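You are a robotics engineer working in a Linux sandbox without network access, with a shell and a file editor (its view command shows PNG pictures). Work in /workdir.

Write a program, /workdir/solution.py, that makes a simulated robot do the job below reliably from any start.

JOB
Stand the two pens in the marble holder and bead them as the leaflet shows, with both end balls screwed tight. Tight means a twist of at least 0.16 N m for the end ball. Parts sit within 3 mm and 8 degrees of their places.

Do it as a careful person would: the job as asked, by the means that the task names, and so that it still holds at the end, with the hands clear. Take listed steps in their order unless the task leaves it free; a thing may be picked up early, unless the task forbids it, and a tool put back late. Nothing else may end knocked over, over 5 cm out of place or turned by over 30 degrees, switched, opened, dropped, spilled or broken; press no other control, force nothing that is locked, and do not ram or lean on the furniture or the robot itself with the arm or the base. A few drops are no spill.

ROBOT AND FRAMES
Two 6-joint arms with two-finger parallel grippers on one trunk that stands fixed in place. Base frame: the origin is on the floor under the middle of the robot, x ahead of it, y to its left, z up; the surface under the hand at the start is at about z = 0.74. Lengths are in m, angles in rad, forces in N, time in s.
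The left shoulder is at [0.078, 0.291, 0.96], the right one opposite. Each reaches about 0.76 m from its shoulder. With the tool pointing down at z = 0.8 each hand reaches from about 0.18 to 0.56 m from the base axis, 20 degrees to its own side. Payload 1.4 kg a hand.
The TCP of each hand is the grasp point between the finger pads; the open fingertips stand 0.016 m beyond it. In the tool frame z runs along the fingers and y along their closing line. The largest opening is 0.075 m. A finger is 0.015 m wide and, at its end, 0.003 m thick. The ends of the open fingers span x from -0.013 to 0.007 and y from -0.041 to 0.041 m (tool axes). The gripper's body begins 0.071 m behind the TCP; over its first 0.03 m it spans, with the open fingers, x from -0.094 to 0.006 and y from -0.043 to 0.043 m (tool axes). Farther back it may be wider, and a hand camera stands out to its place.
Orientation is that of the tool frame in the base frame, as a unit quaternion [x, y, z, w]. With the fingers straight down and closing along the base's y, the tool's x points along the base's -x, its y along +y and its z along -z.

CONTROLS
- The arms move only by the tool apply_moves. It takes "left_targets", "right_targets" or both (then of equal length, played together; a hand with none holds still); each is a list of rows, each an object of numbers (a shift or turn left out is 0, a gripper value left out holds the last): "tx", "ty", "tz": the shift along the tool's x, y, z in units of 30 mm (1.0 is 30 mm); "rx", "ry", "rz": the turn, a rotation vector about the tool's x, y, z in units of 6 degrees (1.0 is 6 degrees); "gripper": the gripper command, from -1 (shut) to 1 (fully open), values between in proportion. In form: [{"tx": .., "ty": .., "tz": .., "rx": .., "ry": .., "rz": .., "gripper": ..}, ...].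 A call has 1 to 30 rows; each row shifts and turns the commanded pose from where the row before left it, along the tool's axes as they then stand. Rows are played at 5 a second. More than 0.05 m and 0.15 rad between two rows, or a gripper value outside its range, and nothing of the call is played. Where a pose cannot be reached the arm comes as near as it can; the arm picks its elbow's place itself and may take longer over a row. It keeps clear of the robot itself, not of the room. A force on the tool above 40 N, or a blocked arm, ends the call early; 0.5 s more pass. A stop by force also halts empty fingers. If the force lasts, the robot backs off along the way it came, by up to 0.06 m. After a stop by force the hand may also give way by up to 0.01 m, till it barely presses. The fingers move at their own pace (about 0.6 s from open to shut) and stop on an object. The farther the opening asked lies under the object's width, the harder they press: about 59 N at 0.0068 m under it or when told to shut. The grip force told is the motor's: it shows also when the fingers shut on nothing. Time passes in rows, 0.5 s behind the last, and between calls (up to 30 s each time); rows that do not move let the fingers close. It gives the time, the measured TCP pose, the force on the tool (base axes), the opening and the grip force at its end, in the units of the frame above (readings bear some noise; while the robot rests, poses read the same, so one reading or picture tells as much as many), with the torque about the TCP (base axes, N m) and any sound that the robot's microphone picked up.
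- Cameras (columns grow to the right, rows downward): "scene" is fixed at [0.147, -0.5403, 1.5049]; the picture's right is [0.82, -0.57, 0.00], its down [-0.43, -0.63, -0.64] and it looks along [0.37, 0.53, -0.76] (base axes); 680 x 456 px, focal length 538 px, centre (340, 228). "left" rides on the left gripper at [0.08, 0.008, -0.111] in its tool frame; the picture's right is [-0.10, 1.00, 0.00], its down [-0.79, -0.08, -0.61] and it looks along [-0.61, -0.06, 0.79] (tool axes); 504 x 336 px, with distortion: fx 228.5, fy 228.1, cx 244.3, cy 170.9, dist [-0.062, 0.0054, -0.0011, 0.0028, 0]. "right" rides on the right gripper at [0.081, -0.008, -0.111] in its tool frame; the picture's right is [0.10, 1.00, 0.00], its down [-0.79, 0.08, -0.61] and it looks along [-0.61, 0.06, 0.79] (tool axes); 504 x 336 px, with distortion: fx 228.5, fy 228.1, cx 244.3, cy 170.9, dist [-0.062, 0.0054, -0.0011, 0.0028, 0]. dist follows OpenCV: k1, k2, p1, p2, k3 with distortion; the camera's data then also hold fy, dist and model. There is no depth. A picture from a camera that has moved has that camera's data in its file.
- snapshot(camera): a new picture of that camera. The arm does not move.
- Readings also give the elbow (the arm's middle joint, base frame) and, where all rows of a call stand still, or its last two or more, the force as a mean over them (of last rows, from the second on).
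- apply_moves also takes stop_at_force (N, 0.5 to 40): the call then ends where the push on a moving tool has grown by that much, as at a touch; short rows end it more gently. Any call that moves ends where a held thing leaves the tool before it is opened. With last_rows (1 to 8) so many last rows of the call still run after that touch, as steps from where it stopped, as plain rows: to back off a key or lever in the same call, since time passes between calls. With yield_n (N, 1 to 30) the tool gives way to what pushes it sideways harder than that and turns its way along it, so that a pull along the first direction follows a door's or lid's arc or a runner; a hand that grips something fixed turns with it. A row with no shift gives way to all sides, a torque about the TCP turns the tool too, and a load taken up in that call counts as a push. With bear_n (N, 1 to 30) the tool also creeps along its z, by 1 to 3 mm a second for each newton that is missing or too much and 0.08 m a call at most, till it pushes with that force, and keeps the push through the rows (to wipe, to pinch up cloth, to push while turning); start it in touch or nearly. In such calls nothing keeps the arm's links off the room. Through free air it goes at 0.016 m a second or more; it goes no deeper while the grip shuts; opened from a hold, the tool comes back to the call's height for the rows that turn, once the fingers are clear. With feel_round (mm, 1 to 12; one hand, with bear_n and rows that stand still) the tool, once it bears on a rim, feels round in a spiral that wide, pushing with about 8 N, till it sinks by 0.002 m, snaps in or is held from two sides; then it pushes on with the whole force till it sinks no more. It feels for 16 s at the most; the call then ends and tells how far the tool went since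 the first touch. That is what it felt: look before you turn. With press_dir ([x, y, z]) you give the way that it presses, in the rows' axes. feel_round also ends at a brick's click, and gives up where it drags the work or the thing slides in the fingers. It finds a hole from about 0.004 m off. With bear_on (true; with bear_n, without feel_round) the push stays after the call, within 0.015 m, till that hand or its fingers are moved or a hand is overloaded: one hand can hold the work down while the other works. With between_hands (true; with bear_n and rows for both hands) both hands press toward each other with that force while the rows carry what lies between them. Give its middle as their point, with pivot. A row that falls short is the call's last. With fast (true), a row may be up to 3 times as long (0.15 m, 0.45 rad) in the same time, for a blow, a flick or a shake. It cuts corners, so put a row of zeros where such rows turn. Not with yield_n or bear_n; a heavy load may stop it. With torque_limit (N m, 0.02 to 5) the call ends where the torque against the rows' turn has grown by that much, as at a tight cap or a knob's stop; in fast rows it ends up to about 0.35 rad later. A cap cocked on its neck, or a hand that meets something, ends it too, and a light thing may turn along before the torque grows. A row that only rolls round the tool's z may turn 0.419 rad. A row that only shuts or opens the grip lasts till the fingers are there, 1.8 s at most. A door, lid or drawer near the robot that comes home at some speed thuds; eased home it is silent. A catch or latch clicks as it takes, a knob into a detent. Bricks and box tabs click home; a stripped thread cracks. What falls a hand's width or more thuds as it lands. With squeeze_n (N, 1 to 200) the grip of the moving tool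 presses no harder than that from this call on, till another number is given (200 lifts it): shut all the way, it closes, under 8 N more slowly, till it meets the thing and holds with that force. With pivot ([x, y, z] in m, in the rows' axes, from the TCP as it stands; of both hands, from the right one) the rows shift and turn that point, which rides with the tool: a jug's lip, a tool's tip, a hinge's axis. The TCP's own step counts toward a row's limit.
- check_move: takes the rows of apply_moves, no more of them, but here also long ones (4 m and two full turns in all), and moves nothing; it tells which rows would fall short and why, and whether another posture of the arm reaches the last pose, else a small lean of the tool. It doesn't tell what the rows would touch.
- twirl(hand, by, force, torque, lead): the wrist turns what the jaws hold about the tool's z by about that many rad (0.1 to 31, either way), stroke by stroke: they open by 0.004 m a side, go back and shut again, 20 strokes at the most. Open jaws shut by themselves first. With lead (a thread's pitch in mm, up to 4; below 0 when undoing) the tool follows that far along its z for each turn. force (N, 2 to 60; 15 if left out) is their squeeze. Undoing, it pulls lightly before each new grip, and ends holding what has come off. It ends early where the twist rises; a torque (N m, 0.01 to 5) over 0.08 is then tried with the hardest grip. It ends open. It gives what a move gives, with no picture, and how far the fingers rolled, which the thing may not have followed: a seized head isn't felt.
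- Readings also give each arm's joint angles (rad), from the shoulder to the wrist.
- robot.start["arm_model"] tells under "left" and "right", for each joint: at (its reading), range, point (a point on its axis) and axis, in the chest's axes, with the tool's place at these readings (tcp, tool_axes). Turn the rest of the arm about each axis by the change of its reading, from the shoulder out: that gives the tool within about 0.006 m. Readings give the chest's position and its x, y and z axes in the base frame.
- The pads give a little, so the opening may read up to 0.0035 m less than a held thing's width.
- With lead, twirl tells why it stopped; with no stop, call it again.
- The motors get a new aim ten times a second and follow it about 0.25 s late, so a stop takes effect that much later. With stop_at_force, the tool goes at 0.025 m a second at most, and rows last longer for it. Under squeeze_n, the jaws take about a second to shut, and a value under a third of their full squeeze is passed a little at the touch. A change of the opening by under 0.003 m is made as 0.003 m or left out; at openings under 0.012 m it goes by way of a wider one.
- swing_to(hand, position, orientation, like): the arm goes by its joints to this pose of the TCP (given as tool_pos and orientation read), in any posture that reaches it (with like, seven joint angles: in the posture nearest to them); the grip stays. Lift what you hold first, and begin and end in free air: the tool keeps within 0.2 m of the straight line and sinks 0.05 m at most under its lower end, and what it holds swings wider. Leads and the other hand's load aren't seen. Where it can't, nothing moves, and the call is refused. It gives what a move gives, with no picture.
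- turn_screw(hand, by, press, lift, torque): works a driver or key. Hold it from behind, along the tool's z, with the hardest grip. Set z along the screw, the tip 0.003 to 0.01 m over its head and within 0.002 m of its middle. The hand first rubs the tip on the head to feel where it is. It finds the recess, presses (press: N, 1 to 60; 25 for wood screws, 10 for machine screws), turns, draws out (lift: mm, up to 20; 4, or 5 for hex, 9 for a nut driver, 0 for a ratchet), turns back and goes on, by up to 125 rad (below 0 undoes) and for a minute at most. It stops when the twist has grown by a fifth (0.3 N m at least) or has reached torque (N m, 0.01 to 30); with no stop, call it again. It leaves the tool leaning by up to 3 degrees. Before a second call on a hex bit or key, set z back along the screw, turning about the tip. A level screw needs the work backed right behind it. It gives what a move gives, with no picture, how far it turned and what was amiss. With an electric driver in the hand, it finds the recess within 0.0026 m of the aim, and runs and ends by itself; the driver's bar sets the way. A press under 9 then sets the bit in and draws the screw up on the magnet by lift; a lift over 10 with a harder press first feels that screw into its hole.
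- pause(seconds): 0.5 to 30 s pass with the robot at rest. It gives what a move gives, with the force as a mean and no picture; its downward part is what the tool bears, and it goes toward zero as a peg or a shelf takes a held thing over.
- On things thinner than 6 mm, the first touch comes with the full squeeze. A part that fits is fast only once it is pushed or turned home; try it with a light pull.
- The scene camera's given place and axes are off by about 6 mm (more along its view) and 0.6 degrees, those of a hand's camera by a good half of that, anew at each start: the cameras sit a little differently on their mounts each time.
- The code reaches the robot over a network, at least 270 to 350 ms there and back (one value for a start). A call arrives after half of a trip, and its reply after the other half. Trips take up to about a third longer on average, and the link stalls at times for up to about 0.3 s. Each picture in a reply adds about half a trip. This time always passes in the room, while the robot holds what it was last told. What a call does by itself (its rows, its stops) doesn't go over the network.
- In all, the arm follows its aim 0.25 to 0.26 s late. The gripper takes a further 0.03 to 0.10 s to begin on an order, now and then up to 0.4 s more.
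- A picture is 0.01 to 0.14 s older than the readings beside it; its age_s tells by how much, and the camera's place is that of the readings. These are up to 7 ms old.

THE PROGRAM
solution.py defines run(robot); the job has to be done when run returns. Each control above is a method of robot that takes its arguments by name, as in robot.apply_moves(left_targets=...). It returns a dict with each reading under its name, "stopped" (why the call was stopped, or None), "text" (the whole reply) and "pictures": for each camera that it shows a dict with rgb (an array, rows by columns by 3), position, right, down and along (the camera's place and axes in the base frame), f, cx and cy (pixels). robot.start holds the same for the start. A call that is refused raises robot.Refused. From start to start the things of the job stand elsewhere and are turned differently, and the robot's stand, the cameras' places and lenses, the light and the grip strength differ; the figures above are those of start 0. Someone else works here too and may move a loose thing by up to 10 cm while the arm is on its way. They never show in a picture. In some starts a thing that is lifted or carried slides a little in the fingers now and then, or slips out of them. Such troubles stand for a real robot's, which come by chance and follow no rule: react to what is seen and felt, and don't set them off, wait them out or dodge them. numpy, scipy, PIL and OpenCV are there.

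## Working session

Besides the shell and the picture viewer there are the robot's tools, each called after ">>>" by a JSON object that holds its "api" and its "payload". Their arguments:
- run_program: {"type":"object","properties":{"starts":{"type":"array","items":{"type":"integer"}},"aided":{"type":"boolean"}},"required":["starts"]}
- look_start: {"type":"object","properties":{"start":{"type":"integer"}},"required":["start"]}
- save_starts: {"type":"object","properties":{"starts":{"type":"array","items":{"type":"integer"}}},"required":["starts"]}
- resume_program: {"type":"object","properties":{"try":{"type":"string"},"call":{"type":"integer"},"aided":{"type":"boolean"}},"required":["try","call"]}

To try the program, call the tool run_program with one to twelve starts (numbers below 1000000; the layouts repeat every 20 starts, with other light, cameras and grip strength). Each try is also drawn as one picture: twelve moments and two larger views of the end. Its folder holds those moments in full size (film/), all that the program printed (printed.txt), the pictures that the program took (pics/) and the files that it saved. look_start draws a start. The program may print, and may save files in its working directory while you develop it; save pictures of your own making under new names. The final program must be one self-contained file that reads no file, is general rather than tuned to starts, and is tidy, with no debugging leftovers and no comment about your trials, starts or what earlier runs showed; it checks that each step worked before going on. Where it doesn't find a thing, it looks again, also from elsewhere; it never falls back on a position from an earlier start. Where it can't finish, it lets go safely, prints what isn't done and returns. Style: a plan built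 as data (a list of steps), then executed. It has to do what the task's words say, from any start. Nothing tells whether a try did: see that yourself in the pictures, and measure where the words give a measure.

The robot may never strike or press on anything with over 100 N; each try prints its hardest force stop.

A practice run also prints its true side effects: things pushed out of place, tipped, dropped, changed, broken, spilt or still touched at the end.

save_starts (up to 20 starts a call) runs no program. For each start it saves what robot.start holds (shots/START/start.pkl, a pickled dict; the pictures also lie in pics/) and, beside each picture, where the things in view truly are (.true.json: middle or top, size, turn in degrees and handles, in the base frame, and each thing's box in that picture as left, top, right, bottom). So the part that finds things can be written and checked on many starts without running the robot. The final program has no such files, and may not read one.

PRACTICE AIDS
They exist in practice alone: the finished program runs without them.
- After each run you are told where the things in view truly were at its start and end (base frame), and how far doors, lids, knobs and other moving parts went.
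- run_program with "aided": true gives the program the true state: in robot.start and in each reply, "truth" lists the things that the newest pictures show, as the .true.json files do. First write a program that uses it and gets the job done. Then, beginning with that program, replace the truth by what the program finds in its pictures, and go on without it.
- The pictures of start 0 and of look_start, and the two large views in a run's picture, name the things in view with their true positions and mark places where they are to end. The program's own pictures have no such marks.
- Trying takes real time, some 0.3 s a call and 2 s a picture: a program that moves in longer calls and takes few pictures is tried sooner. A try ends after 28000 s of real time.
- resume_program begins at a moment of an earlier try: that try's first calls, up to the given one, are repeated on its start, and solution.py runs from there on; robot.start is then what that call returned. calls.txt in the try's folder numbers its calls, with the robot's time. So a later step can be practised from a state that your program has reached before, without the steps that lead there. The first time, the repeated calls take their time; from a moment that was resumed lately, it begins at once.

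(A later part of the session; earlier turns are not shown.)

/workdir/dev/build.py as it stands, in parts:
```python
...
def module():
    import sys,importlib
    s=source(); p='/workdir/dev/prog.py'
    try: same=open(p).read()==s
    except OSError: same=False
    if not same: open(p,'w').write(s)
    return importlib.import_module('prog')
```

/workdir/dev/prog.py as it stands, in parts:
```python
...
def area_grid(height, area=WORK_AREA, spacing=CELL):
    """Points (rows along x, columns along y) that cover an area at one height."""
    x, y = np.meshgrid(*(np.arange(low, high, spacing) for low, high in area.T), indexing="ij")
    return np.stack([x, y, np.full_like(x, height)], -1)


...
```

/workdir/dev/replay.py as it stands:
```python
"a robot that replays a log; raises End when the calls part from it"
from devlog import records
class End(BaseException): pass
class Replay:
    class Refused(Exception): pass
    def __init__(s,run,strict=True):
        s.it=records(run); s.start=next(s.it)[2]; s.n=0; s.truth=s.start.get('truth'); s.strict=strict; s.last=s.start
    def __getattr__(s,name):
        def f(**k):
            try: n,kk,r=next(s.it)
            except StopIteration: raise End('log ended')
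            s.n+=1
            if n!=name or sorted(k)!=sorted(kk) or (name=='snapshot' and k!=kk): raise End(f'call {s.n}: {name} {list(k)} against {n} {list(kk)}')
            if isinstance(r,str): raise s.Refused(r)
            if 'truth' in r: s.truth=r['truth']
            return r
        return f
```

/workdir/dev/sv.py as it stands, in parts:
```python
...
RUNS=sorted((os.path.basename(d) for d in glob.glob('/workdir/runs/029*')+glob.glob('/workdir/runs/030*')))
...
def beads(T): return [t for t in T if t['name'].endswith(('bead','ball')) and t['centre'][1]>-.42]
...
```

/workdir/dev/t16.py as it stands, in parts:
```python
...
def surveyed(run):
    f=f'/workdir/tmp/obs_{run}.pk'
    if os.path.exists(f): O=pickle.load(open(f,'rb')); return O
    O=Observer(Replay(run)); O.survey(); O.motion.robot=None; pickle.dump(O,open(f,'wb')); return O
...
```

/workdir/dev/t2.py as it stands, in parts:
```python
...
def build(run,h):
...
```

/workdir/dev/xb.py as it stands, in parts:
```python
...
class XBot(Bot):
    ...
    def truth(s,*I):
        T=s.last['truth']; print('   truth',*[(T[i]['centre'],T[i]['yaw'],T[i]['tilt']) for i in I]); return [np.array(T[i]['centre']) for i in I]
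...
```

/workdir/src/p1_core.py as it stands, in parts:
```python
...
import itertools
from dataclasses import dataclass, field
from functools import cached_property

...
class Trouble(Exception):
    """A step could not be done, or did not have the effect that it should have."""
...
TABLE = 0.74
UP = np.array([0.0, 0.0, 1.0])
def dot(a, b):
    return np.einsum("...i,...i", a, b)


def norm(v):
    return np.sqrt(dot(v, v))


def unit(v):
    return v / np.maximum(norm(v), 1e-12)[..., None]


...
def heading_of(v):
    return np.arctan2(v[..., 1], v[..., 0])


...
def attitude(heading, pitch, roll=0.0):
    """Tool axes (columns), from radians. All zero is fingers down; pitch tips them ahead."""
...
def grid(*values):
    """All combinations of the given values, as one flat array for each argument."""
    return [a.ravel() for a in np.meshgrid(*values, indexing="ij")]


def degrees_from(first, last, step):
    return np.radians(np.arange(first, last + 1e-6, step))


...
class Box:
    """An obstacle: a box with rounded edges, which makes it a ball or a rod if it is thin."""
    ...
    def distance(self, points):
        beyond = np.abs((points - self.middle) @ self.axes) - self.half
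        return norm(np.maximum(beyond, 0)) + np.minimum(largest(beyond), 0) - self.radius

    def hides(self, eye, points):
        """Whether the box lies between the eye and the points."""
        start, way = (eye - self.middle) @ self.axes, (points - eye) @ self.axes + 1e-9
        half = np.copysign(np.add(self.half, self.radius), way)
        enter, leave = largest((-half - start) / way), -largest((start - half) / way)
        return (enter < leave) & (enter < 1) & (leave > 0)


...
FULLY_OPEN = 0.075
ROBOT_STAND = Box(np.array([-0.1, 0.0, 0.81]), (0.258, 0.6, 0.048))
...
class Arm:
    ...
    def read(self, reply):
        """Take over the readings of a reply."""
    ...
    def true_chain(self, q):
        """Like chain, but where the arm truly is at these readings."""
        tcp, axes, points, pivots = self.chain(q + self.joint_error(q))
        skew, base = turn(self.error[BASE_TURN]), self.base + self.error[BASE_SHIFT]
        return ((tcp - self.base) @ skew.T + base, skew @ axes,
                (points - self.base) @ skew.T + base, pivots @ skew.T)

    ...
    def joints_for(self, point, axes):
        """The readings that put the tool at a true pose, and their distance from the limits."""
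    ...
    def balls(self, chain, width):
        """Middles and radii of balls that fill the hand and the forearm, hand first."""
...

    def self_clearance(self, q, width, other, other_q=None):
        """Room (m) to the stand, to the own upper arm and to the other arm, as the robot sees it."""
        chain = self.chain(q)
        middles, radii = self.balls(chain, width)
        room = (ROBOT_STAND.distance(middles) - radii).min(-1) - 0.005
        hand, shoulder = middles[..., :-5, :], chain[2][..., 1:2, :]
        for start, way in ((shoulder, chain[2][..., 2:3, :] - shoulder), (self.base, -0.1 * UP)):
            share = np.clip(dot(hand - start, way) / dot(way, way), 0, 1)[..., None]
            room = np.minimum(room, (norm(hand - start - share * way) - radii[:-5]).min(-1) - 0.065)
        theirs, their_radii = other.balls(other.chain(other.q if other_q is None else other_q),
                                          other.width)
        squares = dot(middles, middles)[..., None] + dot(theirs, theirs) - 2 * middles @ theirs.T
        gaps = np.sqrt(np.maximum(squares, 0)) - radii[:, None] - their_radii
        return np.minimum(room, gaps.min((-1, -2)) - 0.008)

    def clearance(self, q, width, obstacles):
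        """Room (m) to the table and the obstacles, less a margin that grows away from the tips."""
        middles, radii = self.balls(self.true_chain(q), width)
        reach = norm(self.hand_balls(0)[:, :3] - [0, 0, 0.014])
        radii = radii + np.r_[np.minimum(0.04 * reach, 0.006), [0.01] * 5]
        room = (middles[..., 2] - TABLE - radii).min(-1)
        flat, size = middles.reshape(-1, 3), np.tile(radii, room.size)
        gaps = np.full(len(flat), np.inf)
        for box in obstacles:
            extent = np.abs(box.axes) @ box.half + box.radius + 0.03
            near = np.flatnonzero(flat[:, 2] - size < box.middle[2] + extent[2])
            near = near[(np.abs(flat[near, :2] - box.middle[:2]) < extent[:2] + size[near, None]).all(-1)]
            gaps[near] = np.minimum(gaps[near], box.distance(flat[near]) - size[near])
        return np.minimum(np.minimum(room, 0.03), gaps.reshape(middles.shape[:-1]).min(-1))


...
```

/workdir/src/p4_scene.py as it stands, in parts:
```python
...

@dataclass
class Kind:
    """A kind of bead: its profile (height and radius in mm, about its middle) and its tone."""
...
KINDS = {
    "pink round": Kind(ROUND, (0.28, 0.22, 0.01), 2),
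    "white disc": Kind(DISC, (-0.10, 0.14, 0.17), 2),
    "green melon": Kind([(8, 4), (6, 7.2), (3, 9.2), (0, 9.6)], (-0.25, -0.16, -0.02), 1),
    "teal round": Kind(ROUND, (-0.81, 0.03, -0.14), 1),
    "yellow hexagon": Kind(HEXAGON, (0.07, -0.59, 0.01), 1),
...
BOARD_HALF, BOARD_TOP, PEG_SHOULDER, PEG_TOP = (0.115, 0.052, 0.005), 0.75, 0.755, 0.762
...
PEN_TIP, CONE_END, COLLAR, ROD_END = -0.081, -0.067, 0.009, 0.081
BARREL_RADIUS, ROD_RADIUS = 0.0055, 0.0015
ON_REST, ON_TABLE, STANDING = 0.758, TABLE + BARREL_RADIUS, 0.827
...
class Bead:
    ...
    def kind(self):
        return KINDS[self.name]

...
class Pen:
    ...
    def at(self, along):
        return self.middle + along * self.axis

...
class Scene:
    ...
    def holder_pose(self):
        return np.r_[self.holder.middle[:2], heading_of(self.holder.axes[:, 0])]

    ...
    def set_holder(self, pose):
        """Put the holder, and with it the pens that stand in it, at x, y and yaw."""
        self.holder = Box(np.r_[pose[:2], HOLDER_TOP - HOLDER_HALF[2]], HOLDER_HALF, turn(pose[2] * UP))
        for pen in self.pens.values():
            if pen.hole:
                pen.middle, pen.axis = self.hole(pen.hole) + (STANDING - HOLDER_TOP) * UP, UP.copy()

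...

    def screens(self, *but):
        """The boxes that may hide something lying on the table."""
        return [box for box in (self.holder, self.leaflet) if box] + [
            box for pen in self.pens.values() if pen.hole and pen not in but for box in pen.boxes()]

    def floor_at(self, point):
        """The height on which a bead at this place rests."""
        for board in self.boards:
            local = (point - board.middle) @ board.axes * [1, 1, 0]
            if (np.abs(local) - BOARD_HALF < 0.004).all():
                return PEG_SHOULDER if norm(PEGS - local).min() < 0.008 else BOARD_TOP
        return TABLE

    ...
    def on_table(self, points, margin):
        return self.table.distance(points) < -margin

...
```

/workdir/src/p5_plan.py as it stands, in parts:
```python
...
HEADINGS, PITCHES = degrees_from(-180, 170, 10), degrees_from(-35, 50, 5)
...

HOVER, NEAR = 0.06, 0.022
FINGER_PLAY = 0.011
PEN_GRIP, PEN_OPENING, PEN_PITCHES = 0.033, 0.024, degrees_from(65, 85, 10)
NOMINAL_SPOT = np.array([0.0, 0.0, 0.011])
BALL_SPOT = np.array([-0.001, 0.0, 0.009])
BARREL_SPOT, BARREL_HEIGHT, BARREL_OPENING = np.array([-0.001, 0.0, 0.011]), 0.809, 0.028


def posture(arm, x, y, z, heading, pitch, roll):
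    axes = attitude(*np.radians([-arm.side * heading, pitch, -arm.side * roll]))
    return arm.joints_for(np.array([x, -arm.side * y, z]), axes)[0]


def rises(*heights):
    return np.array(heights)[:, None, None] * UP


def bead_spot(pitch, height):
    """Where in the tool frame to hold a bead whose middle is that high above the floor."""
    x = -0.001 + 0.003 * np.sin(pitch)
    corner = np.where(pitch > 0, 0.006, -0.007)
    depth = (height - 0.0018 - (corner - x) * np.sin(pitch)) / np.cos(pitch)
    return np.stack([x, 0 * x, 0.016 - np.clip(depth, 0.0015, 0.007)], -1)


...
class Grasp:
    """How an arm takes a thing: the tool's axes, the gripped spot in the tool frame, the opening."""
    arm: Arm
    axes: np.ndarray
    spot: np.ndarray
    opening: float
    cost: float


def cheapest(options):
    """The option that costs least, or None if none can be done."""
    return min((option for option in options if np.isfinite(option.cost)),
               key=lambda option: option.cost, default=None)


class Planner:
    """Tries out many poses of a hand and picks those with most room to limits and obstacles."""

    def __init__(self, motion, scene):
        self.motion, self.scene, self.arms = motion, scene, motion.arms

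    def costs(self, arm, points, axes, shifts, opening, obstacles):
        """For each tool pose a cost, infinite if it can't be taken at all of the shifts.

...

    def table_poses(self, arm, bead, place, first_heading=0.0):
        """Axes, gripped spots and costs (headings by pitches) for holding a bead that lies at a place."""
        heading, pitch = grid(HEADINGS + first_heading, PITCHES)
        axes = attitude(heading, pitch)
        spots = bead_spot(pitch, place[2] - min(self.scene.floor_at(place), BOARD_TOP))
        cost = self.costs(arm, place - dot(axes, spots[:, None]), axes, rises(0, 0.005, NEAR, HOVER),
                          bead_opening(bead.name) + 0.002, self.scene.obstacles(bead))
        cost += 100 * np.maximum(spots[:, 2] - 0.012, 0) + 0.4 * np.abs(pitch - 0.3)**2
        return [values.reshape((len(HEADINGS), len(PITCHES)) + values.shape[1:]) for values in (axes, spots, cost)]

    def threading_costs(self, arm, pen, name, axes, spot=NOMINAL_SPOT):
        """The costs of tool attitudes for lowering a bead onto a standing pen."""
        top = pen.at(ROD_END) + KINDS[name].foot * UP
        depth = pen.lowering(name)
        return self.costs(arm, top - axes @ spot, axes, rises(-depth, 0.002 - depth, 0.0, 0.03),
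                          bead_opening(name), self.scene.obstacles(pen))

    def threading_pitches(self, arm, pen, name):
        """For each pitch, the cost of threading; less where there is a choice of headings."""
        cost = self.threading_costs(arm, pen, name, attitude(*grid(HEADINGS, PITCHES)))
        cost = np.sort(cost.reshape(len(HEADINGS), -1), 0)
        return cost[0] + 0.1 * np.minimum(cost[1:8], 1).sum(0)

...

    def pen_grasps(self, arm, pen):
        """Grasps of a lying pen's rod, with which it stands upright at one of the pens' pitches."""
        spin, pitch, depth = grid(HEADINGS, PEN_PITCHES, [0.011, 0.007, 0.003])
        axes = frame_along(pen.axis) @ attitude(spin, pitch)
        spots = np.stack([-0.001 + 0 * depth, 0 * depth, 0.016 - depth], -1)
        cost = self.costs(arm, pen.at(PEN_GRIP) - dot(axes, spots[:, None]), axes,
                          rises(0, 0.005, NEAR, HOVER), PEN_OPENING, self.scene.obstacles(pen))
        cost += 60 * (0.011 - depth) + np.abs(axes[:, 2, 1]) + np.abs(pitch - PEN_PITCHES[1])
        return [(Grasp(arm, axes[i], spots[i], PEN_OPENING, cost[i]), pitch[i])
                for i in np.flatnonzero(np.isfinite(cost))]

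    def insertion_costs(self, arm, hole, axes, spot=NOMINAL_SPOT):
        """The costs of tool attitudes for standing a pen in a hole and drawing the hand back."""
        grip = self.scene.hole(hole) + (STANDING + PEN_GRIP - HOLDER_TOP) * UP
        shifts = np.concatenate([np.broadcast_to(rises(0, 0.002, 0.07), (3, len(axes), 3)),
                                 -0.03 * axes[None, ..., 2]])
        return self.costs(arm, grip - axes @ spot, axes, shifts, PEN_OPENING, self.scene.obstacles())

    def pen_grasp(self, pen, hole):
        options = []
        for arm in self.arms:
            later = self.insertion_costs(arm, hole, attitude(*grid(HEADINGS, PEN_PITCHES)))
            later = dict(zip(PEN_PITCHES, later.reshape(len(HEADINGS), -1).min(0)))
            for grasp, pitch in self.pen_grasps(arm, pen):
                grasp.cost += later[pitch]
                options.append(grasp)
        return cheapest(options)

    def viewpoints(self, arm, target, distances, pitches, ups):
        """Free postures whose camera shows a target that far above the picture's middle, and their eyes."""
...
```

```bash
cd /workdir; python3 - <<'EOF'
p='src/p1_core.py'; s=open(p).read()
a=s.index('    def self_clearance('); b=s.index('    def clearance(')
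s=s[:a]+'''    def self_clearance(self, q, width, other, other_q=None, other_width=None):
        """Room (m) to the stand, to the own upper arm and to the other arm, as read and in truth."""
        chain = self.chain(q)
        middles, radii = self.balls(chain, width)
        room = (ROBOT_STAND.distance(middles) - radii).min(-1) - 0.005
        hand, shoulder = middles[..., :-5, :], chain[2][..., 1:2, :]
        for start, way in ((shoulder, chain[2][..., 2:3, :] - shoulder), (self.base, -0.1 * UP)):
            share = np.clip(dot(hand - start, way) / dot(way, way), 0, 1)[..., None]
            room = np.minimum(room, (norm(hand - start - share * way) - radii[:-5]).min(-1) - 0.065)
        other_q = other.q if other_q is None else other_q
        for ours, chain in ((middles, other.chain(other_q)),
                            (self.balls(self.true_chain(q), width)[0], other.true_chain(other_q))):
            theirs, their_radii = other.balls(chain, other_width or other.width)
            squares = dot(ours, ours)[..., None] + dot(theirs, theirs) - 2 * ours @ theirs.T
            gaps = np.sqrt(np.maximum(squares, 0)) - radii[:, None] - their_radii
            room = np.minimum(room, gaps.min((-1, -2)) - 0.008)
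        return room

'''+s[b:]
open(p,'w').write(s)

p='src/p5_plan.py'; s=open(p).read()
a=s.index('HOVER, NEAR = '); b=s.index('def posture(')
s=s[:a]+'''HOVER, NEAR = 0.06, 0.022
PEN_GRIP, PEN_OPENING, PEN_PITCHES = 0.033, 0.024, degrees_from(65, 85, 10)
NOMINAL_SPOT = np.array([0.0, 0.0, 0.011])
BALL_SPOT, BALL_OPENING = np.array([-0.001, 0.0, 0.009]), 0.027
BARREL_SPOT, BARREL_GRIP, BARREL_OPENING = np.array([-0.001, 0.0, 0.011]), -0.018, 0.028
LONGEST_STROKE, SHORTEST_STROKE = np.radians(130), np.radians(35)


'''+s[b:]
a=s.index('def bead_spot('); b=s.index('@dataclass\nclass Grasp')
s=s[:a]+'''def bead_spot(pitch, height, shift):
    """Where in the tool frame to hold a bead whose middle is that high above the fingers' floor."""
    x = -0.001 + 0.003 * np.sin(pitch) + shift
    corner = np.where(pitch > 0, 0.006, -0.007)
    depth = (height - 0.0018 - (corner - x) * np.sin(pitch)) / np.cos(pitch)
    return np.stack([x, 0 * x, 0.016 - np.minimum(depth, 0.007)], -1)


def bead_opening(name):
    return KINDS[name].width + 0.009


def longest_run(flags):
    """The first index and the length of the longest unbroken run of true flags."""
    edges = np.flatnonzero(np.diff(np.r_[0, flags, 0])).reshape(-1, 2)
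    return max(((first, last - first) for first, last in edges), key=lambda run: run[1], default=(0, 0))


'''+s[b:]
s=s.replace('''    opening: float
    cost: float

''','''    opening: float
    cost: float

    def tool_at(self, point):
        """Where the TCP is when the gripped spot is at this point."""
        return point - self.axes @ self.spot


@dataclass
class Screwing:
    """One hand's hold on a pen's barrel, and the stroke of the other one on the end ball."""
    hold: Grasp
    turner: Arm
    pitch: float
    headings: np.ndarray
    cost: float

''')
a=s.index('    def table_poses('); b=s.index('    def threading_costs(')
s=s[:a]+'''    def table_grasps(self, arm, bead, place, floor=None):
        """Grasps for a bead at a place, each with the index of its pitch.

        With a floor, the fingertips stay above that height even if they then barely reach the bead.
        """
        heading, index, shift = grid(HEADINGS + heading_of(bead.axis), range(len(PITCHES)), [0, -0.0035, 0.0025])
        pitch = PITCHES[index]
        axes, opening = attitude(heading, pitch), bead_opening(bead.name)
        spots = bead_spot(pitch, place[2] - (floor or min(self.scene.floor_at(place), BOARD_TOP)), shift)
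        cost = np.where(spots[:, 2] < (0.021 if floor else 0.0148), 0, np.inf)
        for tried in (shift == 0, shift != 0):
            tried &= np.isfinite(cost)
            cost[tried] = self.costs(arm, place - dot(axes, spots[:, None])[tried], axes[tried],
                                     rises(0, 0.005, NEAR, HOVER), opening + 0.001, self.scene.obstacles(bead))
            if np.isfinite(cost[tried]).sum() > 60:
                cost[shift != 0] = np.inf
        cost += 100 * np.maximum(spots[:, 2] - 0.012, 0) + 0.4 * (pitch - 0.3)**2 + 200 * np.abs(shift)
        return [(Grasp(arm, axes[i], spots[i], opening, cost[i]), index[i]) for i in np.flatnonzero(np.isfinite(cost))]

'''+s[b:]
a=s.index('    def threading_pitches('); b=s.index('    def pen_grasps(')
s=s[:a]+'''    def threading_pitches(self, pen, name):
        """For each arm and pitch, the cost of threading; less where there is a choice of headings."""
        costs = {}
        for arm in self.arms:
            cost = self.threading_costs(arm, pen, name, attitude(*grid(HEADINGS, PITCHES)))
            cost = np.sort(cost.reshape(len(HEADINGS), -1), 0)
            costs[arm] = cost[0] + 0.1 * np.minimum(cost[1:8], 1).sum(0)
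        return costs

    def bead_grasp(self, bead, place, threading):
        """A grasp of an upright bead with which it can be threaded, given the costs of that."""
        return cheapest(replace(grasp, cost=grasp.cost + later[index])
                        for arm, later in threading.items() if np.isfinite(later).any()
                        for grasp, index in self.table_grasps(arm, bead, place))

    def free_places(self, near, room, but):
        """Places on the bare table with room round them, handiest first."""
        points = area_grid(TABLE, np.array([[0.26, -0.3], [0.5, 0.3]]), 0.02).reshape(-1, 3)
        gap = np.min([box.distance(points + 0.008 * UP) for box in self.scene.obstacles(but)], 0)
        cost = norm((points - [0.34, 0, TABLE]) * [2, 1, 1]) + 0.3 * norm(points - near) - 3 * np.minimum(gap, 0.06)
        free = self.scene.on_table(points, 0.06) & (gap > room)
        return points[free][np.argsort(cost[free])]

    def transfer(self, bead, threading):
        """How to pick a bead up and where and how to set it down so that it is easier to thread.

        If it can't be stood upright in one go, it is laid so that this can be done next.
        """
        picks = [grasp for arm in self.arms for grasp, _ in self.table_grasps(arm, bead, bead.middle)]
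        upright, best = replace(bead, axis=UP), (np.inf,)
        with self.scene.without(bead):
            for spot in self.free_places(bead.middle, 0.025, None)[:48:4] if picks else ():
                place = spot + (bead.kind.foot + 0.001) * UP
                later = self.bead_grasp(upright, place, threading)
                for arm in self.arms if later else ():
                    own = [grasp for grasp in picks if grasp.arm is arm]
                    puts = [grasp for grasp, _ in self.table_grasps(arm, upright, place)] if own else []
                    if puts:
                        best = min(best, self.best_pair(bead, own, puts, place, later.cost), key=lambda b: b[0])
                if best[0] < 1.5:
                    break
        return best[1:] if np.isfinite(best[0]) else None

    @staticmethod
    def best_pair(bead, picks, puts, place, later):
        """The pick and the put, out of these, that leave a bead most nearly upright."""
        held = np.array([bead.axis @ grasp.axes for grasp in picks])
        axes = np.einsum("pij,gj->gpi", np.array([grasp.axes for grasp in puts]), held)
        tilt = np.arccos(np.clip(np.abs(axes[..., 2]) if bead.kind.mirrored else axes[..., 2], -1, 1))
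        crosswise = np.abs(np.cross(unit((place - picks[0].arm.base) * [1, 1, 0]), axes)[..., 2])
        cost = np.where(tilt < 0.22, 4 * tilt, 5 + 2 * crosswise + 8 * np.abs(tilt - np.arccos(bead.axis[2])))
        cost += np.add.outer([grasp.cost for grasp in picks], [grasp.cost for grasp in puts]) / 2 + later / 2
        i, k = np.unravel_index(np.argmin(cost), cost.shape)
        return cost[i, k], picks[i], puts[k], place

    def drag(self, bead):
        """A hold on the top of a bead that lies against an edge, and the way to draw it free."""
        options = []
        for arm in self.arms:
            for grasp, _ in self.table_grasps(arm, bead, bead.middle, self.scene.floor_at(bead.middle) + 0.01):
                options += [(grasp, side * 0.025 * grasp.axes[:, 1]) for side in (1, -1)]
        if not options:
            return None
        ways = np.array([way for _, way in options])
        gaps = np.min([box.distance(bead.middle + np.array([0.3, 1])[:, None, None] * ways)
                       for box in self.scene.obstacles(bead) if box.distance(bead.middle + 0.012 * UP) > 0
                       and box.middle[2] > self.scene.floor_at(bead.middle) - 0.001], 0)
        cost = np.array([grasp.cost for grasp, _ in options]) - 100 * np.minimum(gaps[1], 0.03)
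        usable = (gaps[0] > bead.kind.width / 2) & self.scene.on_table(bead.middle + ways, 0.02)
        for i in np.flatnonzero(usable)[np.argsort(cost[usable])][:30]:
            grasp, way = options[i]
            if np.isfinite(self.costs(grasp.arm, grasp.tool_at(bead.middle + way)[None], grasp.axes[None],
                                      rises(0, 0.005, HOVER), grasp.opening, self.scene.obstacles(bead))):
                return grasp, way
        return None

'''+s[b:]
s=s.replace('''            for grasp, pitch in self.pen_grasps(arm, pen):
                grasp.cost += later[pitch]
                options.append(grasp)
        return cheapest(options)
''','''            options += [replace(grasp, cost=grasp.cost + later[pitch]) for grasp, pitch in self.pen_grasps(arm, pen)]
        return cheapest(options)

    def screwing(self, pen):
        """The hold on a standing pen's barrel that leaves the other hand the longest stroke."""
        options, obstacles = [], self.scene.obstacles(pen)
        headings, pitches = degrees_from(-180, 175, 5), degrees_from(0, 60, 10)
        turning = attitude(*grid(headings, pitches))
        holding = attitude(*grid(HEADINGS, np.radians([65, 68, 71])))
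        ball, barrel = pen.at(BALL_LOOSE) - turning @ BALL_SPOT, pen.at(BARREL_GRIP) - holding @ BARREL_SPOT
        for arm in self.arms:
            other = self.motion.other(arm)
            holds = self.costs(other, barrel, holding, approach(holding, 0.045), BARREL_OPENING, obstacles)
            turns = self.costs(arm, ball, turning, rises(-0.004, -0.002, 0.03), BALL_OPENING, obstacles)
            able = np.flatnonzero(turns < 0.9)
            q = arm.joints_for(ball[able], turning[able])[0]
            for i in np.argsort(holds)[:min(24, np.isfinite(holds).sum()) if len(able) else 0]:
                free = np.zeros(len(turning), bool)
                free[able] = arm.self_clearance(q, BALL_OPENING, other, other.joints_for(barrel[i], holding[i])[0],
                                                2 * BARREL_RADIUS) > 0.006
                for pitch, flags in zip(pitches, free.reshape(len(headings), -1).T):
                    first, count = longest_run(flags)
                    spare = max(count - 1 - int(LONGEST_STROKE / np.radians(5)), 0)
                    stroke = headings[first + spare // 2:first + count - (spare + 1) // 2][::-1]
                    if count and np.ptp(stroke) > SHORTEST_STROKE:
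                        options.append(Screwing(Grasp(other, holding[i], BARREL_SPOT, BARREL_OPENING, 0), arm, pitch,
                                                stroke, holds[i] + 0.5 * pitch + 3 / np.ptp(stroke) - 0.02 * spare))
        return cheapest(options)
''')
s=s.replace('''        shifts = np.concatenate([np.broadcast_to(rises(0, 0.002, 0.07), (3, len(axes), 3)),
                                 -0.03 * axes[None, ..., 2]])
''','''        shifts = np.concatenate([approach(axes, 0.03), np.broadcast_to(rises(0.075), (1, len(axes), 3))])
''')
s=s.replace('''def bead_spot(''','''def approach(axes, length):
    """Shifts of a tool from where it grips back along its fingers."""
    return -np.array([0, 0.002, length / 2, length])[:, None, None] * axes[..., 2]


def bead_spot(''')
s+='''
    def watch_points(self, arm, target, ups):
        """Postures from which an arm's camera sees a place near the holder from the side."""
        q, eyes = self.viewpoints(arm, target, [0.18, 0.2, 0.23, 0.27, 0.32], [20, 35, 50, 65, 80], ups)
        return q, eyes, 8 * (norm(eyes - target) - 0.18)

    def watched(self, grasp, attitudes, costs, target, rating):
        """The best attitude for the working hand, and a posture from which the other one watches it.

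        rating(axes, eyes) tells how badly the eyes see what the hand does in that attitude.
        """
        arm, other = grasp.arm, self.motion.other(grasp.arm)
        q, eyes, far = self.watch_points(other, target, [0, 9])
        best = (np.inf, None, None)
        for i in np.argsort(costs)[:np.isfinite(costs).sum()]:
            working = arm.joints_for(target - attitudes[i] @ grasp.spot + rises(-0.02, 0.03)[:, 0], attitudes[i])[0]
            middles, radii = arm.balls(arm.true_chain(working[1]), arm.width)
            cost = far + rating(attitudes[i], eyes)
            for middle, radius in zip(middles[radii > 0.0105], radii[radii > 0.0105]):
                cost += 5 * Box(middle, (0, 0, 0), radius=radius).hides(target - 0.03 * UP, eyes)
            order = np.argsort(cost)[:60]
            for pose in working if len(order) else ():
                order = order[other.self_clearance(q[order], FULLY_OPEN, arm, pose) > 0.012] if len(order) else order
            option = (costs[i] + cost[order[0]], i, q[order[0]]) if len(order) else (costs[i] + 9, i, None)
            best = min(best, option, key=lambda option: option[0])
        if best[1] is None:
            raise Trouble(f"the {arm.name} hand cannot get there the way it holds the part")
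        return attitudes[best[1]], best[2]
'''
open(p,'w').write(s)

p='src/p1_core.py'; s=open(p).read()
s=s.replace("from dataclasses import dataclass, field\n","from contextlib import contextmanager\nfrom dataclasses import dataclass, field, replace\n")
open(p,'w').write(s)
p='src/p4_scene.py'; s=open(p).read()
s=s.replace("BARREL_RADIUS, ROD_RADIUS =","BALL_LOOSE, BALL_TIGHT = 0.0865, 0.0835\nBARREL_RADIUS, ROD_RADIUS =")
s=s.replace('''    def screens(self''','''    @contextmanager
    def without(self, bead):
        """The scene as it will be once a bead has been picked up."""
        beads, self.beads = self.beads, [other for other in self.beads if other is not bead]
        try:
            yield
        finally:
            self.beads = beads

    def screens(self''')
open(p,'w').write(s)
EOF
cd dev; rm ../tmp/obs_*; cat > t23.py <<'EOF'
from t16 import *
for run in RUNS[int(sys.argv[1])::2]:
    O=surveyed(run); S=O.scene; P=O.planner; t0=time.time(); out=[]
    left=1 if S.holder.axes[1,0]>0 else -1
    for nm,h in(('gold',left),('purple',-left)): S.pens[nm].hole=h; S.pens[nm].beads=['pink round']*4+['end ball']; S.set_holder(S.holder_pose())
    for pen in S.pens.values():
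        s=P.screwing(pen); out.append('%s p%d %d..%d hold %d c%.1f'%(s.turner.name[0],*np.degrees([s.pitch,s.headings[0],s.headings[-1],heading_of(s.hold.axes[:,2])]),s.cost) if s else 'NONE')
    for pen in S.pens.values(): pen.beads=pen.beads[:2]
    for b in S.beads:
        if b.name in('black disc','red hexagon','blue round'): continue
        th=P.threading_pitches(S.pens['purple' if b.name.split()[0] in 'teal yellow brown orange' else 'gold'],b.name)
        if not P.bead_grasp(b,b.middle,th):
            t=P.transfer(b,th); d=None if t else P.drag(b)
            out.append(b.name+(' T%s%.1f'%(t[0].arm.name[0],t[0].cost) if t else ' drag %s'%(d[1][:2]*1e3).round() if d else ' STUCK'))
    print(run[-2:],len(S.beads),' | '.join(out),'t%.1f'%(time.time()-t0))
EOF
python3 -c "import build; build.module()"; python3 t23.py 0 > ../tmp/a.txt 2>&1 & python3 t23.py 1 > ../tmp/b.txt 2>&1; wait; cat ../tmp/a.txt ../tmp/b.txt
```

```text
40 14 NONE | NONE t4.1
42 14 NONE | r p20 20..-20 hold 0 c4.5 t5.4
44 14 NONE | NONE t3.5
46 14 NONE | NONE t3.1
48 14 NONE | NONE t3.4
50 14 NONE | NONE | green melon Tr0.4 t7.7
52 14 NONE | NONE t5.4
54 14 NONE | NONE t4.4
56 14 NONE | NONE t3.1
58 14 NONE | NONE | end ball STUCK t3.8
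41 14 l p20 29..-10 hold 10 c4.5 | l p20 20..-20 hold 0 c4.5 t6.4
43 14 NONE | NONE t3.7
45 14 r p10 5..-45 hold -20 c3.5 | NONE | white disc Tl0.0 | teal round Tl0.0 | brown barrel Tl0.0 | end ball Tl0.0 t4.1
47 14 NONE | NONE t3.3
49 14 NONE | NONE t6.8
51 14 NONE | NONE t3.7
53 14 l p0 45..-5 hold 20 c3.4 | NONE t5.9
55 14 l p0 85..35 hold 59 c3.4 | l p10 75..25 hold 50 c3.5 t6.9
57 14 NONE | NONE t3.8
59 14 NONE | NONE | end ball STUCK t4.6
```

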